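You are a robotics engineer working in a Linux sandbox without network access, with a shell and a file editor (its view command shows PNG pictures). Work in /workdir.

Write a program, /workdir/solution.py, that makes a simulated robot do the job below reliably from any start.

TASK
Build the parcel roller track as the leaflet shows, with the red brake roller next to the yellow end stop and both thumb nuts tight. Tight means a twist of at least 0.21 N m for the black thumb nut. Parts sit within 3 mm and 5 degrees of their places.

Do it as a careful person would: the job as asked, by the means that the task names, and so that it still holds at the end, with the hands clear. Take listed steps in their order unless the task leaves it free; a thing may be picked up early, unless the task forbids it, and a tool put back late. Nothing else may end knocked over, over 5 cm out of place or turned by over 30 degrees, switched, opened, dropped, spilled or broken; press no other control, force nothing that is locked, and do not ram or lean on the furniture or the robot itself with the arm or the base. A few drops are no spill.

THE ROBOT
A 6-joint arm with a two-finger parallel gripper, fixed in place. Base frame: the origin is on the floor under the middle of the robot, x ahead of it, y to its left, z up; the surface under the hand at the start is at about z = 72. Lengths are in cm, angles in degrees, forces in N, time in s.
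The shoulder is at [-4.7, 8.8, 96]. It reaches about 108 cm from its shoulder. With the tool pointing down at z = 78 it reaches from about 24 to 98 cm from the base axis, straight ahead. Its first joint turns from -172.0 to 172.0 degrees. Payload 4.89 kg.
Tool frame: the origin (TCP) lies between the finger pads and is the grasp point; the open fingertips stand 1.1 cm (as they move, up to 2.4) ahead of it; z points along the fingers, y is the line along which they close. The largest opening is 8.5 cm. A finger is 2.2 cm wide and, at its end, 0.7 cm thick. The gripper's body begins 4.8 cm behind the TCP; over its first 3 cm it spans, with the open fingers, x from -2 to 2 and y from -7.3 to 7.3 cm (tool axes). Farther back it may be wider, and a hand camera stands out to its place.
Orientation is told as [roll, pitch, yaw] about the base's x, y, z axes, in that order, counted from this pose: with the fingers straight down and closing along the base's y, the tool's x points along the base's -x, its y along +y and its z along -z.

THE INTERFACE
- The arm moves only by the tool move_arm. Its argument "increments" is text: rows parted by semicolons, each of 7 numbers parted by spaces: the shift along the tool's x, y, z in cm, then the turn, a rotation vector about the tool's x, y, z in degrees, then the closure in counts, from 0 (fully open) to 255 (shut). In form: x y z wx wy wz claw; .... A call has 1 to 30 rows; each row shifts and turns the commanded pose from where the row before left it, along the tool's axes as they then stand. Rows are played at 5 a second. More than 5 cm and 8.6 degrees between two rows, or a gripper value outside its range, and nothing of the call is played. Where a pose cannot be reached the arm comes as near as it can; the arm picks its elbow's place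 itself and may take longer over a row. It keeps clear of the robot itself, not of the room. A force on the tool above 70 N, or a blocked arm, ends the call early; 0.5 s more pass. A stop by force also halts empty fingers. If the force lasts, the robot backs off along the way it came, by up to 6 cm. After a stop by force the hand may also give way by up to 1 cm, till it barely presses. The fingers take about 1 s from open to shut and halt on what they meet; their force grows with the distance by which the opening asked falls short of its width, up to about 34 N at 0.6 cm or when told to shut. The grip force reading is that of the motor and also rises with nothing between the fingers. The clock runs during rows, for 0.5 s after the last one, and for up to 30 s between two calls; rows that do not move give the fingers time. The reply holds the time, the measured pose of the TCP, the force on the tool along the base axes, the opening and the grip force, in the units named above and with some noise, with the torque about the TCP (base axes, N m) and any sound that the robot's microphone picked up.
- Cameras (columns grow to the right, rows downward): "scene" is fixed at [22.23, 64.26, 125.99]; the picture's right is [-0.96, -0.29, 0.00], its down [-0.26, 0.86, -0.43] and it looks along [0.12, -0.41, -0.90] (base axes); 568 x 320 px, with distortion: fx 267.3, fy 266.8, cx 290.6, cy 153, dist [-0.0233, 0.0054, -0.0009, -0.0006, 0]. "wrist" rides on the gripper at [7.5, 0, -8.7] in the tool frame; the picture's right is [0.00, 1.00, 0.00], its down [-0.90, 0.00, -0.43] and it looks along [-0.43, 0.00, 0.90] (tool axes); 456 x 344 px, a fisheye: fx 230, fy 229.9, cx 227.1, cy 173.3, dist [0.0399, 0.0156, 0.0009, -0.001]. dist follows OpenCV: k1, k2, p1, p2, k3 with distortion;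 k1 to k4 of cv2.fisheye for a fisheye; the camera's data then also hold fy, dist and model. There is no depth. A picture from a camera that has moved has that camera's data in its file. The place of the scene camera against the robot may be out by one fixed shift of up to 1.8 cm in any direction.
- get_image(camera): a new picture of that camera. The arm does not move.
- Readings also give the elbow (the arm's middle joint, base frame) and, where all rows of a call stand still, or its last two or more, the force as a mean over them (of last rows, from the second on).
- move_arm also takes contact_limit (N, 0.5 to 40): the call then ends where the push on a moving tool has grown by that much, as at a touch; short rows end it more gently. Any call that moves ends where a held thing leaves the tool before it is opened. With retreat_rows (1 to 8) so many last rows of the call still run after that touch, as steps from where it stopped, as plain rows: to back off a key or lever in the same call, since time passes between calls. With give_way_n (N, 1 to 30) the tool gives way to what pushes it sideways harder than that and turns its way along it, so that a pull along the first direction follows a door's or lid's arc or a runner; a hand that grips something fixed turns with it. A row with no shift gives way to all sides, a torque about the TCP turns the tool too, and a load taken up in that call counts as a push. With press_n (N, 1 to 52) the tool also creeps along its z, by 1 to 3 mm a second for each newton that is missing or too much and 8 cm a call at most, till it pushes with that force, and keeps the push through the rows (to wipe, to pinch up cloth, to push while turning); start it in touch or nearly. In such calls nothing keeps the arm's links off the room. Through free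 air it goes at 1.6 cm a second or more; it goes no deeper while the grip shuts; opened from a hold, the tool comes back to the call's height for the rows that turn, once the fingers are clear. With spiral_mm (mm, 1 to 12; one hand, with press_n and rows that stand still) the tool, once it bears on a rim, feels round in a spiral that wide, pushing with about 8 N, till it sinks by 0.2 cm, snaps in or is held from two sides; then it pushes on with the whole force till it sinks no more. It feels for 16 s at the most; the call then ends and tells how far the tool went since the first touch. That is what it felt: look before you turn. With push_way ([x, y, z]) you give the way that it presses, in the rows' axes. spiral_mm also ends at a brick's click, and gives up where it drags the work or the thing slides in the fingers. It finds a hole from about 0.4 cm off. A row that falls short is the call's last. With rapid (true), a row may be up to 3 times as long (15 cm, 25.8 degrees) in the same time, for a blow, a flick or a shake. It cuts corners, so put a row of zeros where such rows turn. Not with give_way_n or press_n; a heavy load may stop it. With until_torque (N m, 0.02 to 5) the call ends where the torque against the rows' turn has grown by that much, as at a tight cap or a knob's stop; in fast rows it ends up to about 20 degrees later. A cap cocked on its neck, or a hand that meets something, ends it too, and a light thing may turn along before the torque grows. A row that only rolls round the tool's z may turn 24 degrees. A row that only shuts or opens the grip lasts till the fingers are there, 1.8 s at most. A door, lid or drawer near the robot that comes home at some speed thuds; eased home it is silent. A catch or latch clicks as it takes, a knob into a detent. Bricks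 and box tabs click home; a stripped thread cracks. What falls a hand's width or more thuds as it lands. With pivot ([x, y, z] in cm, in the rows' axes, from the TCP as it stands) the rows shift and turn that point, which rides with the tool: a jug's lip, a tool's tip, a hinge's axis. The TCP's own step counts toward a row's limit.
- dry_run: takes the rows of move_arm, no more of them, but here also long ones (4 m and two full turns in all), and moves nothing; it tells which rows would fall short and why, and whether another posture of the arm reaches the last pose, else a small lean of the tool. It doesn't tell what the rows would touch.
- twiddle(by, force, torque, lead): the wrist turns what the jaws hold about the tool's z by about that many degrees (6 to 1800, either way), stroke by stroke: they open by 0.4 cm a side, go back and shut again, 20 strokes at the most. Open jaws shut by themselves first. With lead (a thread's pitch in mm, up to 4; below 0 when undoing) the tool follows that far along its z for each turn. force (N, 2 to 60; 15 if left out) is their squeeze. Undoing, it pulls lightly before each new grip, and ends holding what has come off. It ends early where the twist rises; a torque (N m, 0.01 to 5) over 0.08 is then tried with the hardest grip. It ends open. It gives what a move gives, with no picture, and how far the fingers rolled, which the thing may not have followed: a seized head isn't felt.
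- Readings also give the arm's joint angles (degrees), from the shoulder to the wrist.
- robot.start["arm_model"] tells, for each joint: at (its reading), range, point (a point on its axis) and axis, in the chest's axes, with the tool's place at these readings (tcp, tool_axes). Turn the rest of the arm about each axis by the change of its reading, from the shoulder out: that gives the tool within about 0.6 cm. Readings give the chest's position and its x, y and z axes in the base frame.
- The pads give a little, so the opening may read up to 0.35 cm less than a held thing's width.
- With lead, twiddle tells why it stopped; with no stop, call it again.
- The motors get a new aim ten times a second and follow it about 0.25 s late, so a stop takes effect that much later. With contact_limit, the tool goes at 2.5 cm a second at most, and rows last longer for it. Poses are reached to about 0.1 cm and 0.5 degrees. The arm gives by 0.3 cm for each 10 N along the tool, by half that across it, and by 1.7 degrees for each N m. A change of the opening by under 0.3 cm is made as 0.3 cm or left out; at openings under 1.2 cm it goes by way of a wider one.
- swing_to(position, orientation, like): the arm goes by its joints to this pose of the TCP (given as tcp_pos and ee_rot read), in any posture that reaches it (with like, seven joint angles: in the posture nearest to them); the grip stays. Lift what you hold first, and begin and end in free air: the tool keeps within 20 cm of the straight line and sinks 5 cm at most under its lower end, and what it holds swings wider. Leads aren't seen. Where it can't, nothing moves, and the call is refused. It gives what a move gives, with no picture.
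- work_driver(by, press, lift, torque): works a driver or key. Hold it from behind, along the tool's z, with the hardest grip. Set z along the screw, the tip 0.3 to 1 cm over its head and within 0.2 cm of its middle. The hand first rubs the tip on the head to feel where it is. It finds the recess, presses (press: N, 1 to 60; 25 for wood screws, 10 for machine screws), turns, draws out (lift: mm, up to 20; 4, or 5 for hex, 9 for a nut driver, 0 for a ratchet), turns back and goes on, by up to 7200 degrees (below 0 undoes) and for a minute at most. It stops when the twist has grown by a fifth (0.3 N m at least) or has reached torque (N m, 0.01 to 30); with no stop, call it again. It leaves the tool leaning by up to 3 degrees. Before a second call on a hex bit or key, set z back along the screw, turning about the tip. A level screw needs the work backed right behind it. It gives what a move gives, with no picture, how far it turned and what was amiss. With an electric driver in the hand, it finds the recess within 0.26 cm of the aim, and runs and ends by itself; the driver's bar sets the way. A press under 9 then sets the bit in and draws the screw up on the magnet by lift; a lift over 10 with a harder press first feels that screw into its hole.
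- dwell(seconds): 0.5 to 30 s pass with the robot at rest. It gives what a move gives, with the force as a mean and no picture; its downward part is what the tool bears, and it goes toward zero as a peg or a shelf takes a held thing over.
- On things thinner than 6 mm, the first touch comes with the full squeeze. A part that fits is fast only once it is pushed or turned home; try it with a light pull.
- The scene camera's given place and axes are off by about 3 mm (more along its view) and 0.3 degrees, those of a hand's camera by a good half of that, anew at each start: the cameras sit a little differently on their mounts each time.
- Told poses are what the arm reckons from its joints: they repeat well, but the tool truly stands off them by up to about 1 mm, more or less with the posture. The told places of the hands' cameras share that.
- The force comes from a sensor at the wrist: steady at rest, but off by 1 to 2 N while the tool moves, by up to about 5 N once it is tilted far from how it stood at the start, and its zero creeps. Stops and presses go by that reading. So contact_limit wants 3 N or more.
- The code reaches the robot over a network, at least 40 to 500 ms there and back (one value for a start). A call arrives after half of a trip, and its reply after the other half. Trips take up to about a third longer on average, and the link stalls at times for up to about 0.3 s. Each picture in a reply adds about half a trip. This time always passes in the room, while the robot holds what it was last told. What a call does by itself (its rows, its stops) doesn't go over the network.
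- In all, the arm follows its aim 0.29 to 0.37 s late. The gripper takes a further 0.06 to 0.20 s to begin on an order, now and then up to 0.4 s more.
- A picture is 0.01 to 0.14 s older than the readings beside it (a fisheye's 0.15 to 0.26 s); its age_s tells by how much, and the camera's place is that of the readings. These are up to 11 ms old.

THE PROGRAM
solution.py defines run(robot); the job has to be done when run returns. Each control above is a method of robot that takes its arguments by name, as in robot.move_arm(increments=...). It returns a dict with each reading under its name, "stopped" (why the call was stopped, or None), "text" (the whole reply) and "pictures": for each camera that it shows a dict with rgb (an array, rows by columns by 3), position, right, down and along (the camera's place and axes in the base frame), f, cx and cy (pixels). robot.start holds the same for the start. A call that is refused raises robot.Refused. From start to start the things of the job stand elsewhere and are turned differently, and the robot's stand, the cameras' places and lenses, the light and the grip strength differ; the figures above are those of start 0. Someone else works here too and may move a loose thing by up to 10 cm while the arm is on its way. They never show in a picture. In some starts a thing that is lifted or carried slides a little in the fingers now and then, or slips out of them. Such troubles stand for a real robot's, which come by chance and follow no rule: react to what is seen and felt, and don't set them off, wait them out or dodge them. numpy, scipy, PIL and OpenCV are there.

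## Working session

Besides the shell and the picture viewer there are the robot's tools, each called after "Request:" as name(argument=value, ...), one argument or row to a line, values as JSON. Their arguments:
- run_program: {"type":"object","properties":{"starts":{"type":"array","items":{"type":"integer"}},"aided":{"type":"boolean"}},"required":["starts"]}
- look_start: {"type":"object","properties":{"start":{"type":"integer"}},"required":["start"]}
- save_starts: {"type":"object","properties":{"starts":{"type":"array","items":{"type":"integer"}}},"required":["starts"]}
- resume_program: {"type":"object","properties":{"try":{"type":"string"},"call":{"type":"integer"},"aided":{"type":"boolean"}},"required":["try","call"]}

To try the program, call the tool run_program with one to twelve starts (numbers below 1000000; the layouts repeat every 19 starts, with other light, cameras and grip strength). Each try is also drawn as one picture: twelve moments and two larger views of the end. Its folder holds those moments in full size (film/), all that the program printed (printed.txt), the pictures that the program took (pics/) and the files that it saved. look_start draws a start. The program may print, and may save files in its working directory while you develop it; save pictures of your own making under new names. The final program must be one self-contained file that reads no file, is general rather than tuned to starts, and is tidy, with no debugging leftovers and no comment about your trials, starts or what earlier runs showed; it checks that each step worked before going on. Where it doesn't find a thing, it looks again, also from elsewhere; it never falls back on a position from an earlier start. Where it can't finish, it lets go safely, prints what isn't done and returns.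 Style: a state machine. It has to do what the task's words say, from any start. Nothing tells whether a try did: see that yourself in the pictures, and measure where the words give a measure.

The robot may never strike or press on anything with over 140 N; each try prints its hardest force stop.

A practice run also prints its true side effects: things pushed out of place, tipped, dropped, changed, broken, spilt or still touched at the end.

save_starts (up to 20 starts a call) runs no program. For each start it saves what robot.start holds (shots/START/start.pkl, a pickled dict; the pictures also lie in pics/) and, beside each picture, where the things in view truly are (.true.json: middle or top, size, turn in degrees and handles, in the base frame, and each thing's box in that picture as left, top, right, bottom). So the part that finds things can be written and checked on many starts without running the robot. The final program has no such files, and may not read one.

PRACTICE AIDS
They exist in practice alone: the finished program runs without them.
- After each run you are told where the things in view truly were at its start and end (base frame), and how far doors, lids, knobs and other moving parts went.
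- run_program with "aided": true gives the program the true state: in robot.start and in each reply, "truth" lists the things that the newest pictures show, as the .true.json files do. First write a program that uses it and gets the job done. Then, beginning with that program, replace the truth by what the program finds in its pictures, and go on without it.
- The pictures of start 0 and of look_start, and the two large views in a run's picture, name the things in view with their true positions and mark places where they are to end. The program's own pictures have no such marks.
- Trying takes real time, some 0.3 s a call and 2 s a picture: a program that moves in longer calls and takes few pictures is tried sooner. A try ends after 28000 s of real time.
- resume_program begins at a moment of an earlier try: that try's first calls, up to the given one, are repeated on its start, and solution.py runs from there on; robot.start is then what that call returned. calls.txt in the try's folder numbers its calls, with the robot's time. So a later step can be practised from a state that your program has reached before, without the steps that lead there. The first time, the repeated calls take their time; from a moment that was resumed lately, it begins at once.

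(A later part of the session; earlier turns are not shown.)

View /workdir/tmp/m2.png

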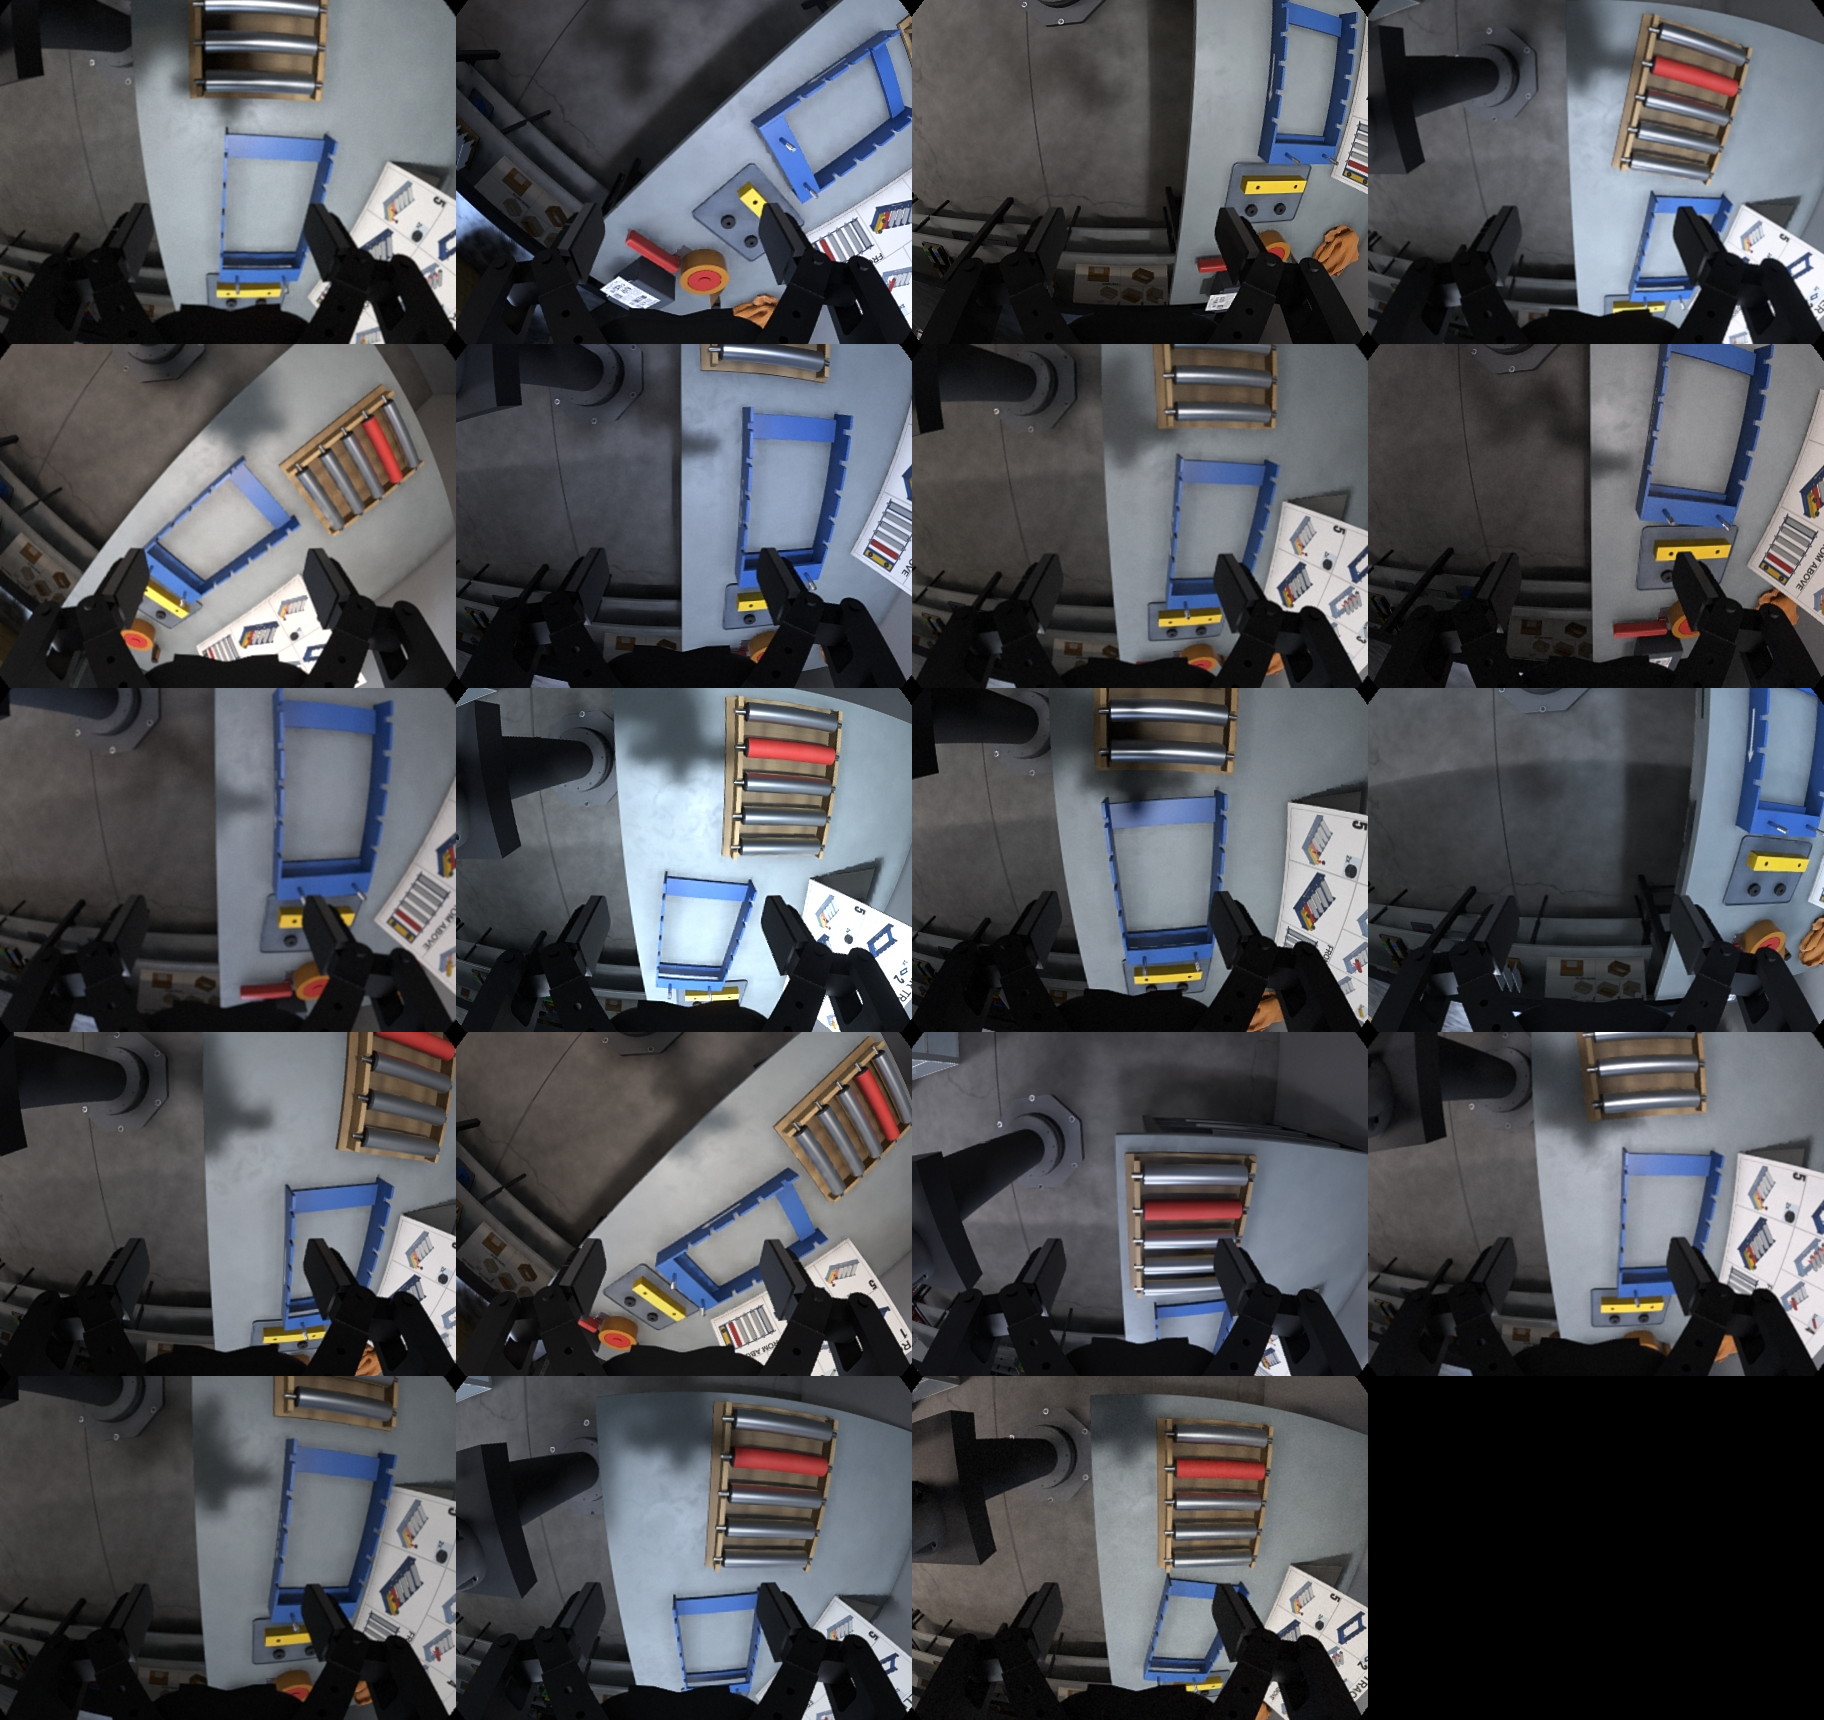

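```bash
cd /workdir; mkdir -p dev; cat > dev/base.py <<'EOF'
import numpy as np, cv2, pickle, time
from scipy.spatial.transform import Rotation as Rot
R0=np.diag([-1.,1.,-1.])
def rpy2R(r): return Rot.from_euler('xyz',r,degrees=True).as_matrix()@R0
def R2rpy(R): return Rot.from_matrix(R@R0).as_euler('xyz',degrees=True)
def Rz(a): return Rot.from_euler('z',a,degrees=True).as_matrix()
class Arm:
    def __init__(s,robot):
        s.r=robot; s.last=robot.start; s.claw=0; s.n=0
    @property
    def p(s): return np.array(s.last['tcp_pos'],float)
    @property
    def R(s): return rpy2R(s.last['ee_rot'])
    def rows(s,p,R,step=4.0,ang=7.0,still=0):
        p0,Ra=s.p,s.R
        rv=Rot.from_matrix(Ra.T@R).as_rotvec(degrees=True)
        n=int(max(1,np.ceil(np.linalg.norm(p-p0)/step),np.ceil(np.linalg.norm(rv)/ang)))
        out=[];Rc=Ra
        for i in range(n):
            d=Rc.T@(p-p0)/n
            out.append(list(d)+list(rv/n)+[s.claw]); Rc=Rc@Rot.from_rotvec(rv/n,degrees=True).as_matrix()
        out+=[[0]*6+[s.claw]]*still
        return out
    def play(s,rows,**k):
        for i in range(0,len(rows),30):
            s.last=s.r.move_arm(increments=';'.join(' '.join('%.4f'%v for v in r[:6])+' %d'%r[6] for r in rows[i:i+30]),**k)
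            if s.last['stopped']: print('STOP',s.last['stopped']); break
        return s.last
    def go(s,p,R=None,step=4.0,still=0,**k):
        R=s.R if R is None else R
        p=np.array(p,float)
        s.play(s.rows(p,R,step,still=still),**k)
        print('go',p.round(2),'err',(s.p-p).round(2),Rot.from_matrix(s.R@R.T).as_rotvec(degrees=True).round(2),'F',s.last['contact_force'],s.last['ft_torque'],'w',s.last['width'],'t',s.last['t'])
        return s.last
    def grip(s,c):
        s.claw=c; s.play([[0]*6+[c]]); print('grip',c,s.last['width'],s.last['gripper_force'],s.last['contact_force'])
    def pic(s,name,cam='wrist'):
        r=s.r.get_image(camera=cam)
        d=dict(r['pictures'][cam]); d['truth']=r.get('truth'); d['tcp']=s.p; d['R']=s.R; d['width']=s.last['width']
        pickle.dump(d,open(name+'.pkl','wb')); cv2.imwrite(name+'.png',d['rgb'][...,::-1])
        return r
def thing(robot,name):
    return [t for t in robot.start['truth'] if t['name']==name] if isinstance(robot.start['truth'],list) else None
EOF
cat > dev/e1.py <<'EOF'
def run(robot):
    a=Arm(robot)
    print(robot.start['truth'])
    r=a.go([44,55,100],rpy2R([0,0,90]))
    print(r['text'], r.keys(), list(r['pictures']))
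    r=a.pic('a0'); print(r['text'], r.keys())
    a.go([46,62,100],rpy2R([0,-25,75])); a.pic('a1')
    a.go([46,68,96],rpy2R([0,-25,75])); a.pic('a2')
    a.go([44,52,95],rpy2R([0,0,90])); a.pic('a3')
    a.go([44,52,86],rpy2R([0,0,90])); a.pic('a4')
    a.go([56,52,86],rpy2R([0,0,90])); a.pic('a5')
    a.go([70,52,86],rpy2R([0,0,90])); a.pic('a6')
    a.go([74,50,80],rpy2R([0,0,0])); a.pic('a7')
    a.go([74,50,88],rpy2R([0,0,0]))
    a.go([59,52.4,86],rpy2R([0,0,0])); a.pic('a8')
    a.go([46,52.4,86],rpy2R([0,0,0])); a.pic('a9')
    a.go([36,52.4,86],rpy2R([0,0,0])); a.pic('a10')
    a.go([12,50,86],rpy2R([0,0,0])); a.pic('a11')
    a.go([9,50,86],rpy2R([0,0,90])); a.pic('a12')
EOF
cat dev/base.py dev/e1.py > solution.py
```

```text
(no output)
```

Request:
run_program(
  starts=[0],
  aided=true,
)

```text
start 0: the program ran to its end; ended at 33 s after 27 calls; force stops 0; side effects: none; picture: runs/003_start0/film.png
truly, at the start (base frame, cm): roller track frame middle [43.8, 52.8, 76.8], turned -2.0 degrees; steel track roller middle [-2.5, 49.7, 74.8], turned 0.0 degrees; steel track roller middle [8.7, 49.8, 74.8], turned 0.0 degrees; steel track roller middle [14.3, 49.8, 74.8], turned 0.0 degrees; steel track roller middle [19.9, 49.8, 74.8], turned 0.0 degrees; red brake roller middle [3.1, 49.7, 74.8], turned 0.0 degrees; yellow end stop middle [66.7, 50.4, 73.8], turned -1.0 degrees; black thumb nut middle [73.6, 46.3, 73.2], turned -91.0 degrees; black thumb nut middle [73.8, 54.3, 73.2], turned -91.0 degrees; roller cradle middle [8.7, 49.8, 73.8], turned 0.0 degrees
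truly, at the end (base frame, cm): roller track frame middle [43.8, 52.8, 76.8], turned -2.0 degrees; steel track roller middle [-2.5, 49.7, 74.8], turned 0.0 degrees; steel track roller middle [8.7, 49.8, 74.8], turned 0.0 degrees; steel track roller middle [14.3, 49.8, 74.8], turned 0.0 degrees; steel track roller middle [19.9, 49.8, 74.8], turned 0.0 degrees; red brake roller middle [3.1, 49.7, 74.8], turned 0.0 degrees; yellow end stop middle [66.7, 50.4, 73.8], turned -1.0 degrees; black thumb nut middle [73.6, 46.3, 73.2], turned -91.0 degrees; black thumb nut middle [73.8, 54.3, 73.2], turned -91.0 degrees; roller cradle middle [8.7, 49.8, 73.8], turned 0.0 degrees
73.2], 'size': [2.9, 2.9, 1.6], 'yaw': -91.0, 'tilt': 0, 'foot_top_z': [72.4, 74.0]}, {'name': 'roller cradle', 'centre': [8.7, 49.8, 73.8], 'size': [28.0, 21.0, 3.6], 'yaw': 0.0, 'tilt': 0, 'foot_top_z': [72.0, 75.6]}]
go [ 44.  55. 100.] err [0.01 0.04 0.03] [0.1 0.  0.2] F [-0.2, -0.4, 0.4] [0.05, -0.02, -0.02] w 8.53 t 3.4
t: 3.4
tcp_pos: [44.01, 55.04, 100.03]
ee_rot: [0.0, -0.1, 90.2]
contact_force: [-0.2, -0.4, 0.4]
ft_torque: [0.05, -0.02, -0.02]
width: 8.53
gripper_force: 0.1
joint angles: [43.8, 24.6, 0.0, 80.9, 105.6, 89.9, -46.4]
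elbow: [18.28, 12.69, 134.61]
joints allow a turn about the tool's z of: [220.0, -120.0]
chest position: [-0.0, -0.01, 96.01]
chest axes: [[1.0, 0.0, 0.0], [0.0, 1.0, 0.0001], [0.0, -0.0001, 1.0]] dict_keys(['stopped', 'text', 't', 'tcp_pos', 'ee_rot', 'contact_force', 'ft_torque', 'width', 'gripper_force', 'joint angles', 'elbow', "joints allow a turn about the tool's z of", 'chest position', 'chest axes', 'truth', 'pictures']) []
taken dict_keys(['stopped', 'text', 'taken', 'truth', 'pictures'])
go [ 46.  62. 100.] err [-0.03 -0.07  0.01] [-0.15  0.23 -0.22] F [-1.1, -0.3, 0.5] [0.03, -0.14, -0.09] w 8.53 t 5.5
go [46. 68. 96.] err [-0.04  0.03 -0.05] [-0.17 -0.24 -0.13] F [-0.7, 0.4, 0.0] [-0.04, -0.1, -0.07] w 8.53 t 7.1
go [44. 52. 95.] err [ 0.07  0.04 -0.07] [0.3 0.  0.3] F [-0.5, 0.0, 0.7] [0.0, -0.04, 0.0] w 8.53 t 9.2
go [44. 52. 86.] err [ 0.01 -0.05  0.04] [-0.1  0.2 -0.1] F [-0.1, 0.1, 0.3] [-0.02, -0.01, -0.01] w 8.53 t 10.9
go [56. 52. 86.] err [ 0.09 -0.02 -0.03] [-0.  -0.1 -0.1] F [-0.1, 0.3, 0.6] [-0.06, -0.03, -0.02] w 8.53 t 12.7
go [70. 52. 86.] err [-0.14  0.18  0.1 ] [-0.1 -0.1  0.4] F [0.0, 0.0, 0.2] [-0.01, 0.02, -0.02] w 8.53 t 15.4
go [74. 50. 80.] err [ 0.06 -0.05 -0.02] [ 0.   0.1 -0.3] F [0.2, 0.4, 0.3] [-0.06, 0.05, 0.01] w 8.53 t 19.1
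go [74. 50. 88.] err [ 0.05 -0.02  0.  ] [ 0.1 -0.1  0.3] F [-0.1, -0.3, 0.2] [0.03, -0.01, -0.01] w 8.53 t 21.6
go [59.  52.4 86. ] err [-0.03 -0.02 -0.02] [ 0.2 -0.3 -0.2] F [0.1, -0.5, 0.8] [0.06, 0.04, -0.02] w 8.53 t 23.2
go [46.  52.4 86. ] err [ 0.02 -0.07  0.03] [-0.4  0.1 -0.1] F [0.0, 0.1, 0.6] [-0.02, 0.04, -0.01] w 8.53 t 25.2
go [36.  52.4 86. ] err [-0.02  0.03  0.06] [0.2 0.1 0.4] F [-0.1, -0.7, 0.4] [0.1, 0.03, 0.0] w 8.53 t 26.9
go [12. 50. 86.] err [0.   0.09 0.04] [ 0.2  0.1 -0.2] F [0.3, -0.1, 0.3] [0.02, 0.07, -0.01] w 8.53 t 29.4
go [ 9. 50. 86.] err [0.04 0.04 0.04] [-0.3  0.2  0.1] F [-0.1, 0.3, 0.5] [-0.02, 0.01, 0.0] w 8.53 t 33.1
```

```bash
cd /workdir; ls runs/003_start0 runs/003_start0/pics; cat runs/003_start0/calls.txt | head -8; cat > dev/mont.py <<'EOF'
import sys,cv2,numpy as np
out,cols,sc=sys.argv[1],int(sys.argv[2]),float(sys.argv[3])
ims=[]
for f in sys.argv[4:]:
    im=cv2.imread(f); im=cv2.resize(im,None,fx=sc,fy=sc,interpolation=cv2.INTER_CUBIC if sc>=1 else cv2.INTER_AREA)
    cv2.putText(im,f.split('/')[-1],(5,15),0,0.5,(0,255,0),1); ims.append(im)
h=max(i.shape[0] for i in ims);w=max(i.shape[1] for i in ims)
ims=[cv2.copyMakeBorder(i,0,h-i.shape[0],0,w-i.shape[1],0) for i in ims]
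while len(ims)%cols: ims.append(np.zeros_like(ims[0]))
cv2.imwrite(out,np.vstack([np.hstack(ims[k:k+cols]) for k in range(0,len(ims),cols)]))
EOF
cd runs/003_start0; python3 ../../dev/mont.py ../../tmp/m.png 1 3 a2.png
```

```text
runs/003_start0:
a0.pkl
a0.png
a1.pkl
a1.png
a10.pkl
a10.png
a11.pkl
a11.png
a12.pkl
a12.png
a2.pkl
a2.png
a3.pkl
a3.png
a4.pkl
a4.png
a5.pkl
a5.png
a6.pkl
a6.png
a7.pkl
a7.png
a8.pkl
a8.png
a9.pkl
a9.png
calls.txt
film
film.png
pics
printed.txt
solution.py

runs/003_start0/pics:
000_scene.json
000_scene.png
000_wrist.json
000_wrist.png
002_wrist.json
002_wrist.png
005_wrist.json
005_wrist.png
007_wrist.json
007_wrist.png
009_wrist.json
009_wrist.png
012_wrist.json
012_wrist.png
014_wrist.json
014_wrist.png
016_wrist.json
016_wrist.png
019_wrist.json
019_wrist.png
022_wrist.json
022_wrist.png
025_wrist.json
025_wrist.png
027_wrist.json
027_wrist.png
029_wrist.json
029_wrist.png
032_wrist.json
032_wrist.png
1 3.4 s move_arm
2 3.6 s get_image
3 5.5 s move_arm
4 5.8 s get_image
5 7.1 s move_arm
6 7.3 s get_image
7 9.2 s move_arm
8 9.4 s get_image
```

View /workdir/tmp/m.png

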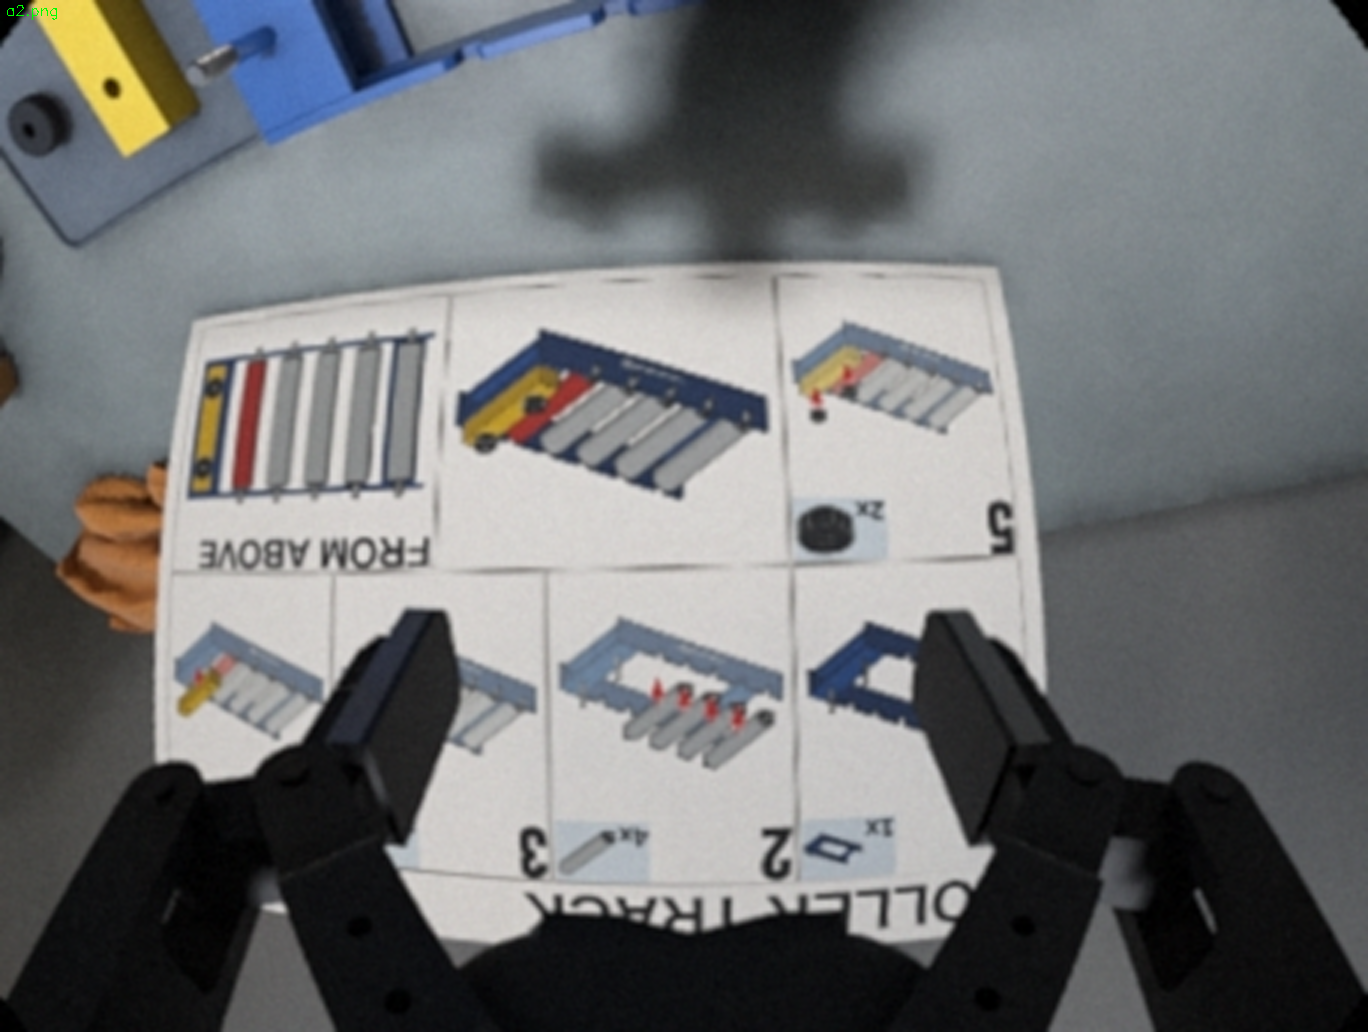

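```bash
cd /workdir/runs/003_start0; python3 ../../dev/mont.py ../../tmp/m.png 2 2 a3.png a4.png a5.png a6.png;  python3 ../../dev/mont.py ../../tmp/m1.png 2 2 a7.png a8.png a9.png a10.png a11.png a12.png
```

```text
(no output)
```

View /workdir/tmp/m.png

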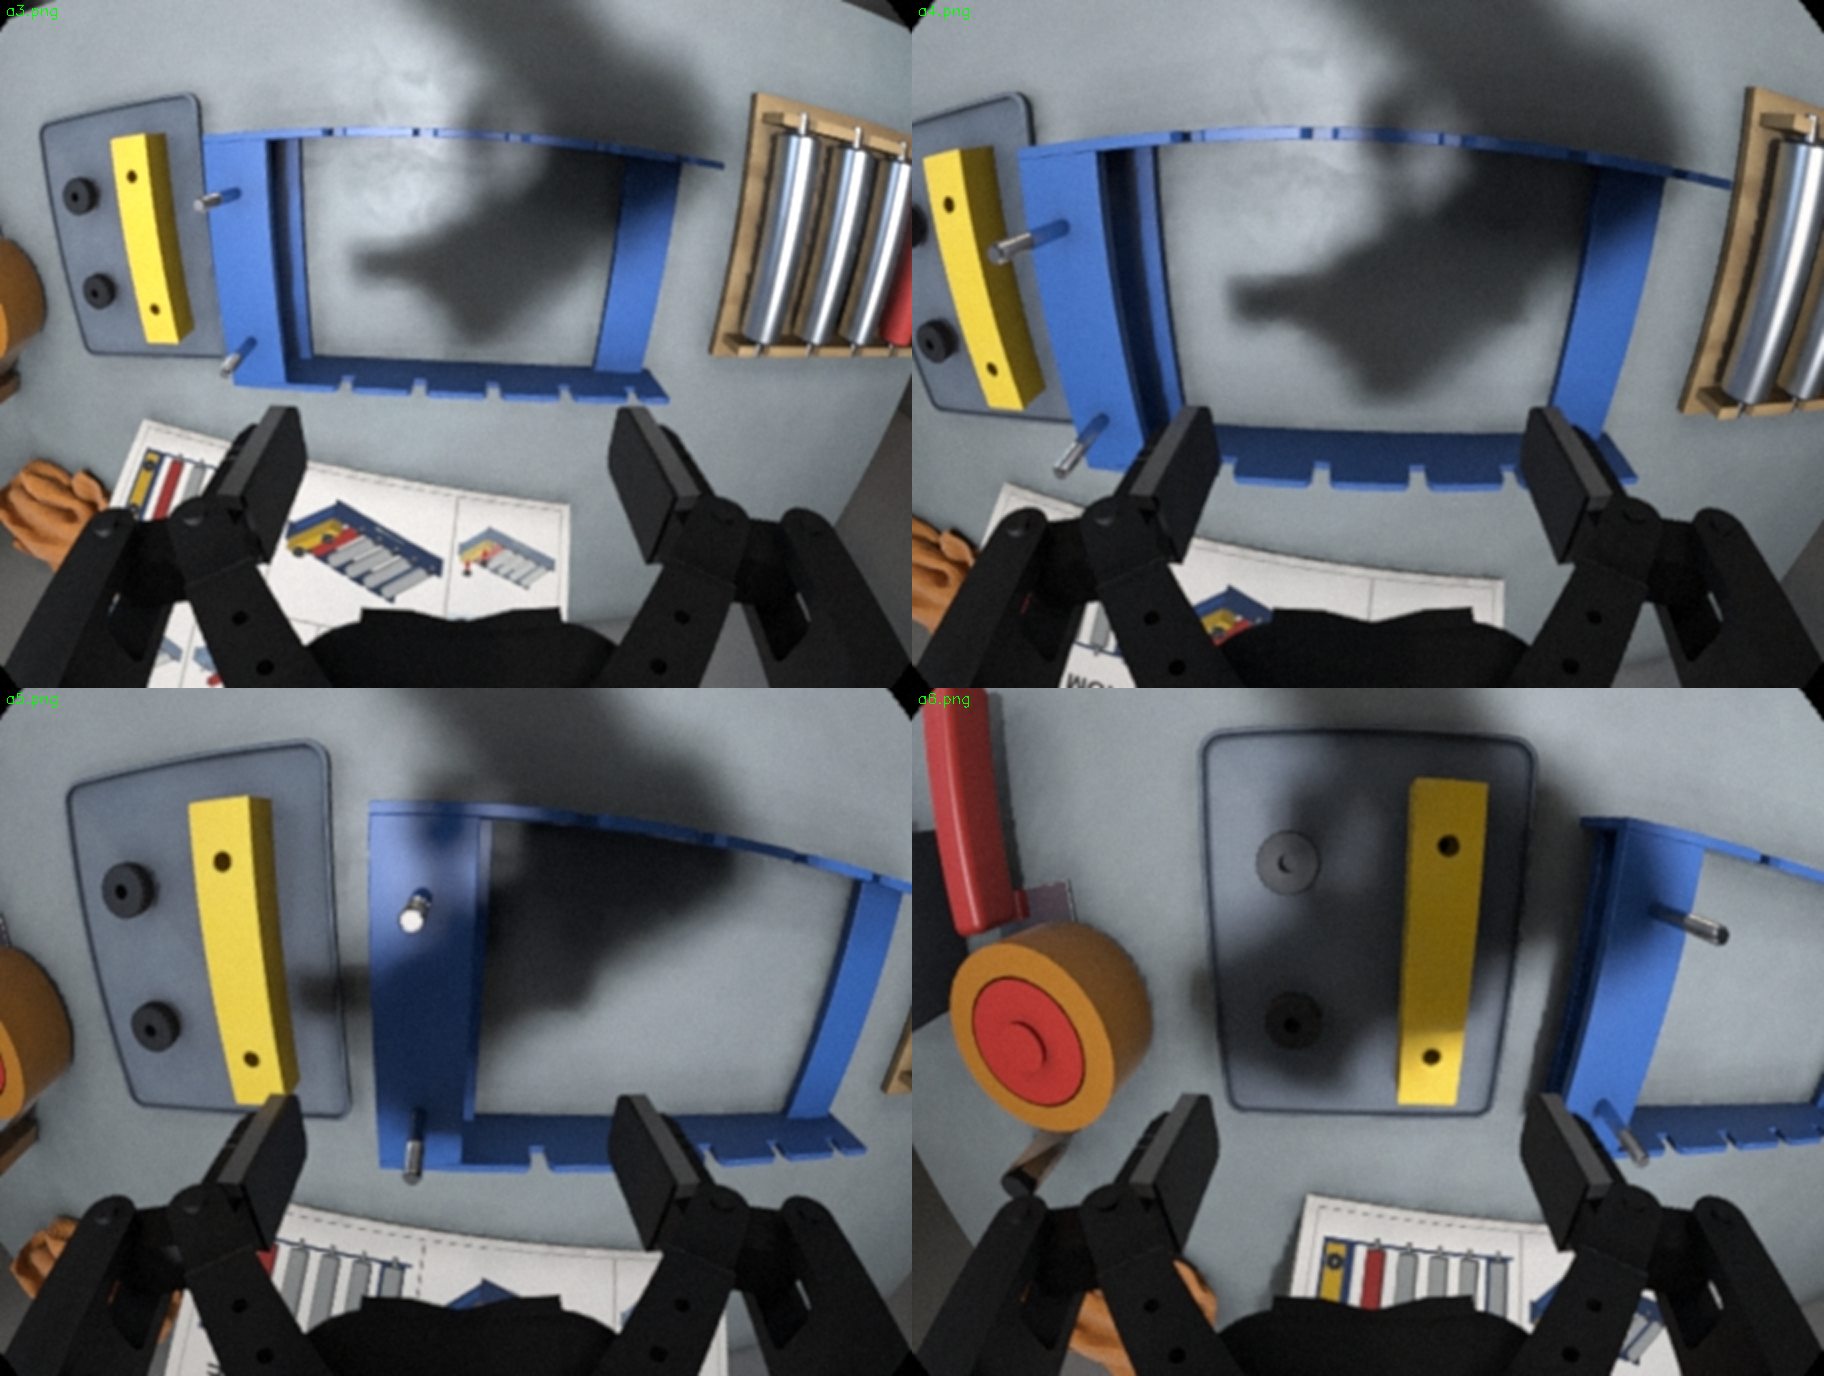

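View /workdir/tmp/m1.png

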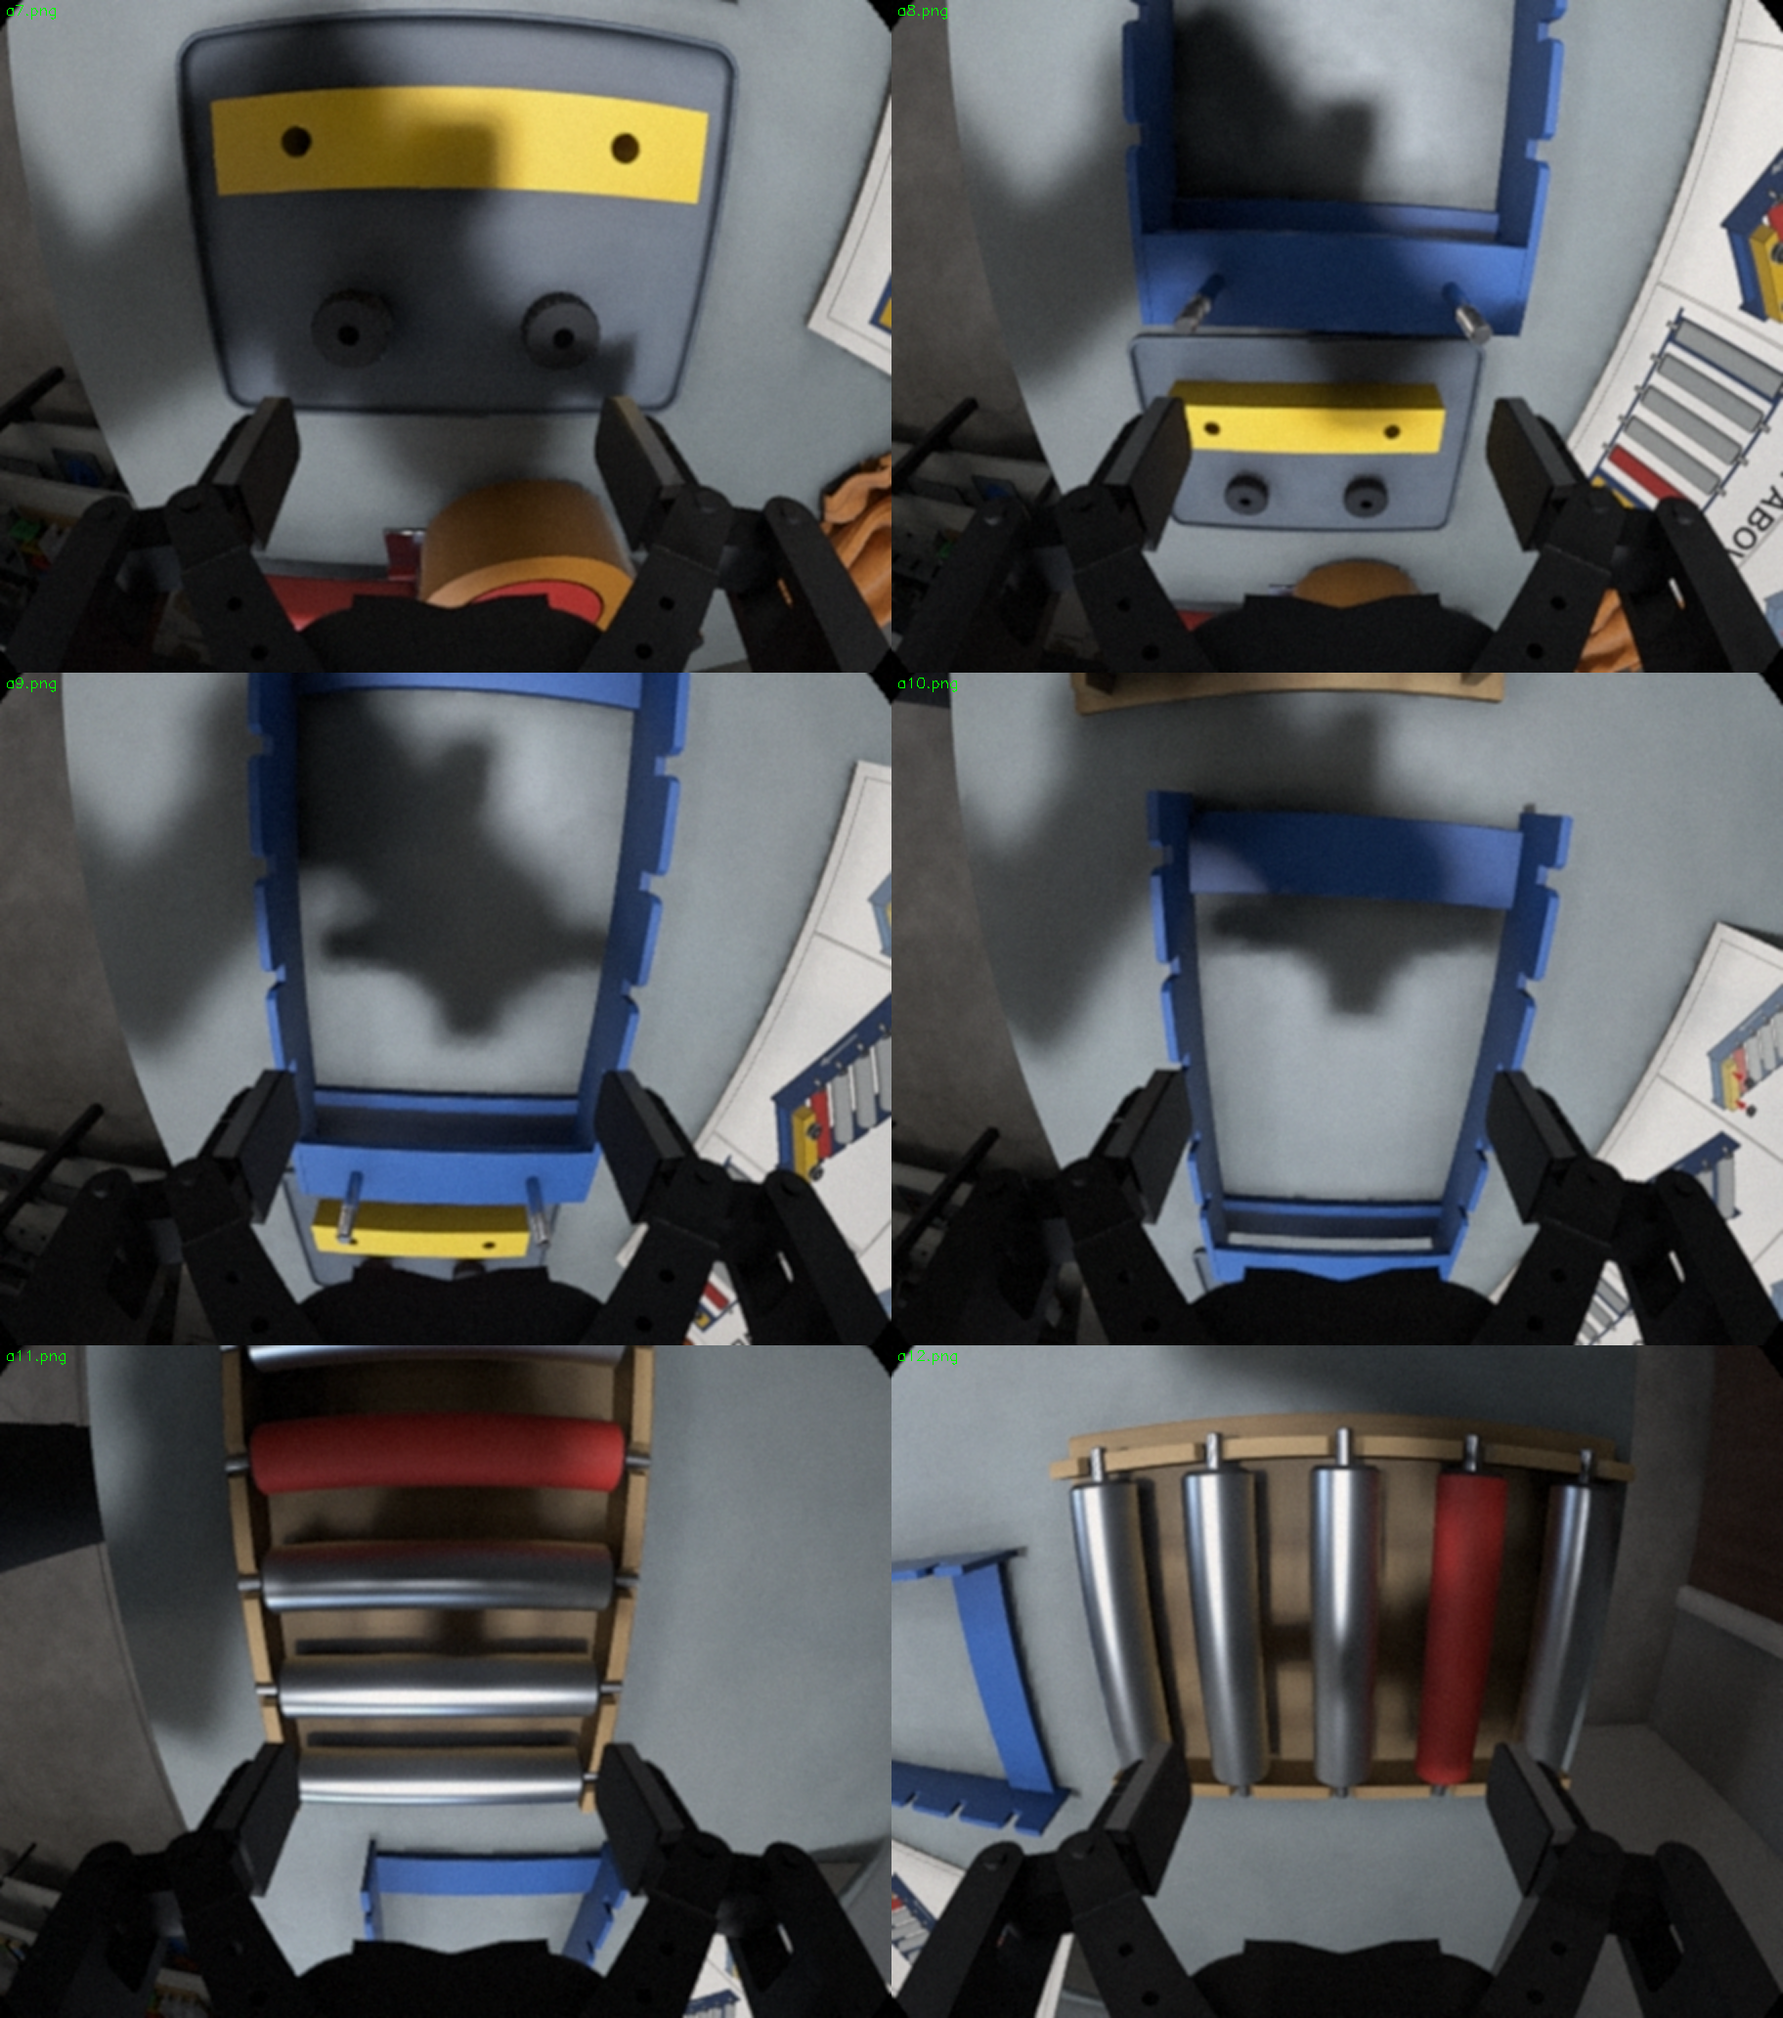

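```bash
cd /workdir; cat > dev/cam.py <<'EOF'
import numpy as np, cv2, pickle
def load(f): return pickle.load(open(f,'rb'))
def proj(c,P):
    P=np.asarray(P,float)
    A=np.array([c['right'],c['down'],c['along']])
    q=(P-c['position'])@A.T
    k=c['dist']
    if c['model']=='fisheye':
        r=np.hypot(q[...,0],q[...,1])+1e-9; th=np.arctan2(r,q[...,2]); t2=th*th
        s=th*(1+t2*(k[0]+t2*(k[1]+t2*(k[2]+t2*k[3]))))/r
        return np.stack([c['cx']+c['f']*s*q[...,0],c['cy']+c['fy']*s*q[...,1]],-1)
    x=q[...,0]/q[...,2];y=q[...,1]/q[...,2];r2=x*x+y*y
    g=1+r2*(k[0]+r2*(k[1]+r2*k[4]))
    return np.stack([c['cx']+c['f']*(x*g+2*k[2]*x*y+k[3]*(r2+2*x*x)),c['cy']+c['fy']*(y*g+k[2]*(r2+2*y*y)+2*k[3]*x*y)],-1)
def rect(c,o,u,v,ur,vr,res=0.025,grid=True):
    us=np.arange(ur[0],ur[1],res); vs=np.arange(vr[1],vr[0],-res)
    P=np.array(o)+us[None,:,None]*np.array(u)+vs[:,None,None]*np.array(v)
    m=proj(c,P).astype(np.float32)
    im=cv2.remap(c['rgb'][...,::-1].copy(),m[...,0],m[...,1],cv2.INTER_CUBIC)
    if grid:
        for a in range(int(np.ceil(ur[0])),int(ur[1])+1):
            x=int(round((a-ur[0])/res))
            for b in range(int(np.ceil(vr[0])),int(vr[1])+1):
                y=int(round((vr[1]-b)/res)); cv2.circle(im,(x,y),1,(0,0,255),-1)
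            cv2.putText(im,str(a),(x-8,12),0,0.4,(0,255,0),1)
        for b in range(int(np.ceil(vr[0])),int(vr[1])+1):
            cv2.putText(im,str(b),(0,int(round((vr[1]-b)/res))+4),0,0.4,(0,255,0),1)
    return im
EOF
cat > tmp/r.py <<'EOF'
import sys; sys.path.insert(0,'dev')
from cam import *
a=np.radians(-2); u=np.array([np.cos(a),np.sin(a),0]); v=np.array([-np.sin(a),np.cos(a),0]); z=np.array([0,0,1.])
o=np.array([43.8,52.8,72])
ims=[rect(load(f'runs/003_start0/a{i}.pkl'),o+v*8.1,u,z,(-18,18),(-1,8),0.02) for i in (3,4,5,9)]
cv2.imwrite('tmp/m.png',np.vstack(ims))
EOF
python3 tmp/r.py
```

```text
(no output)
```

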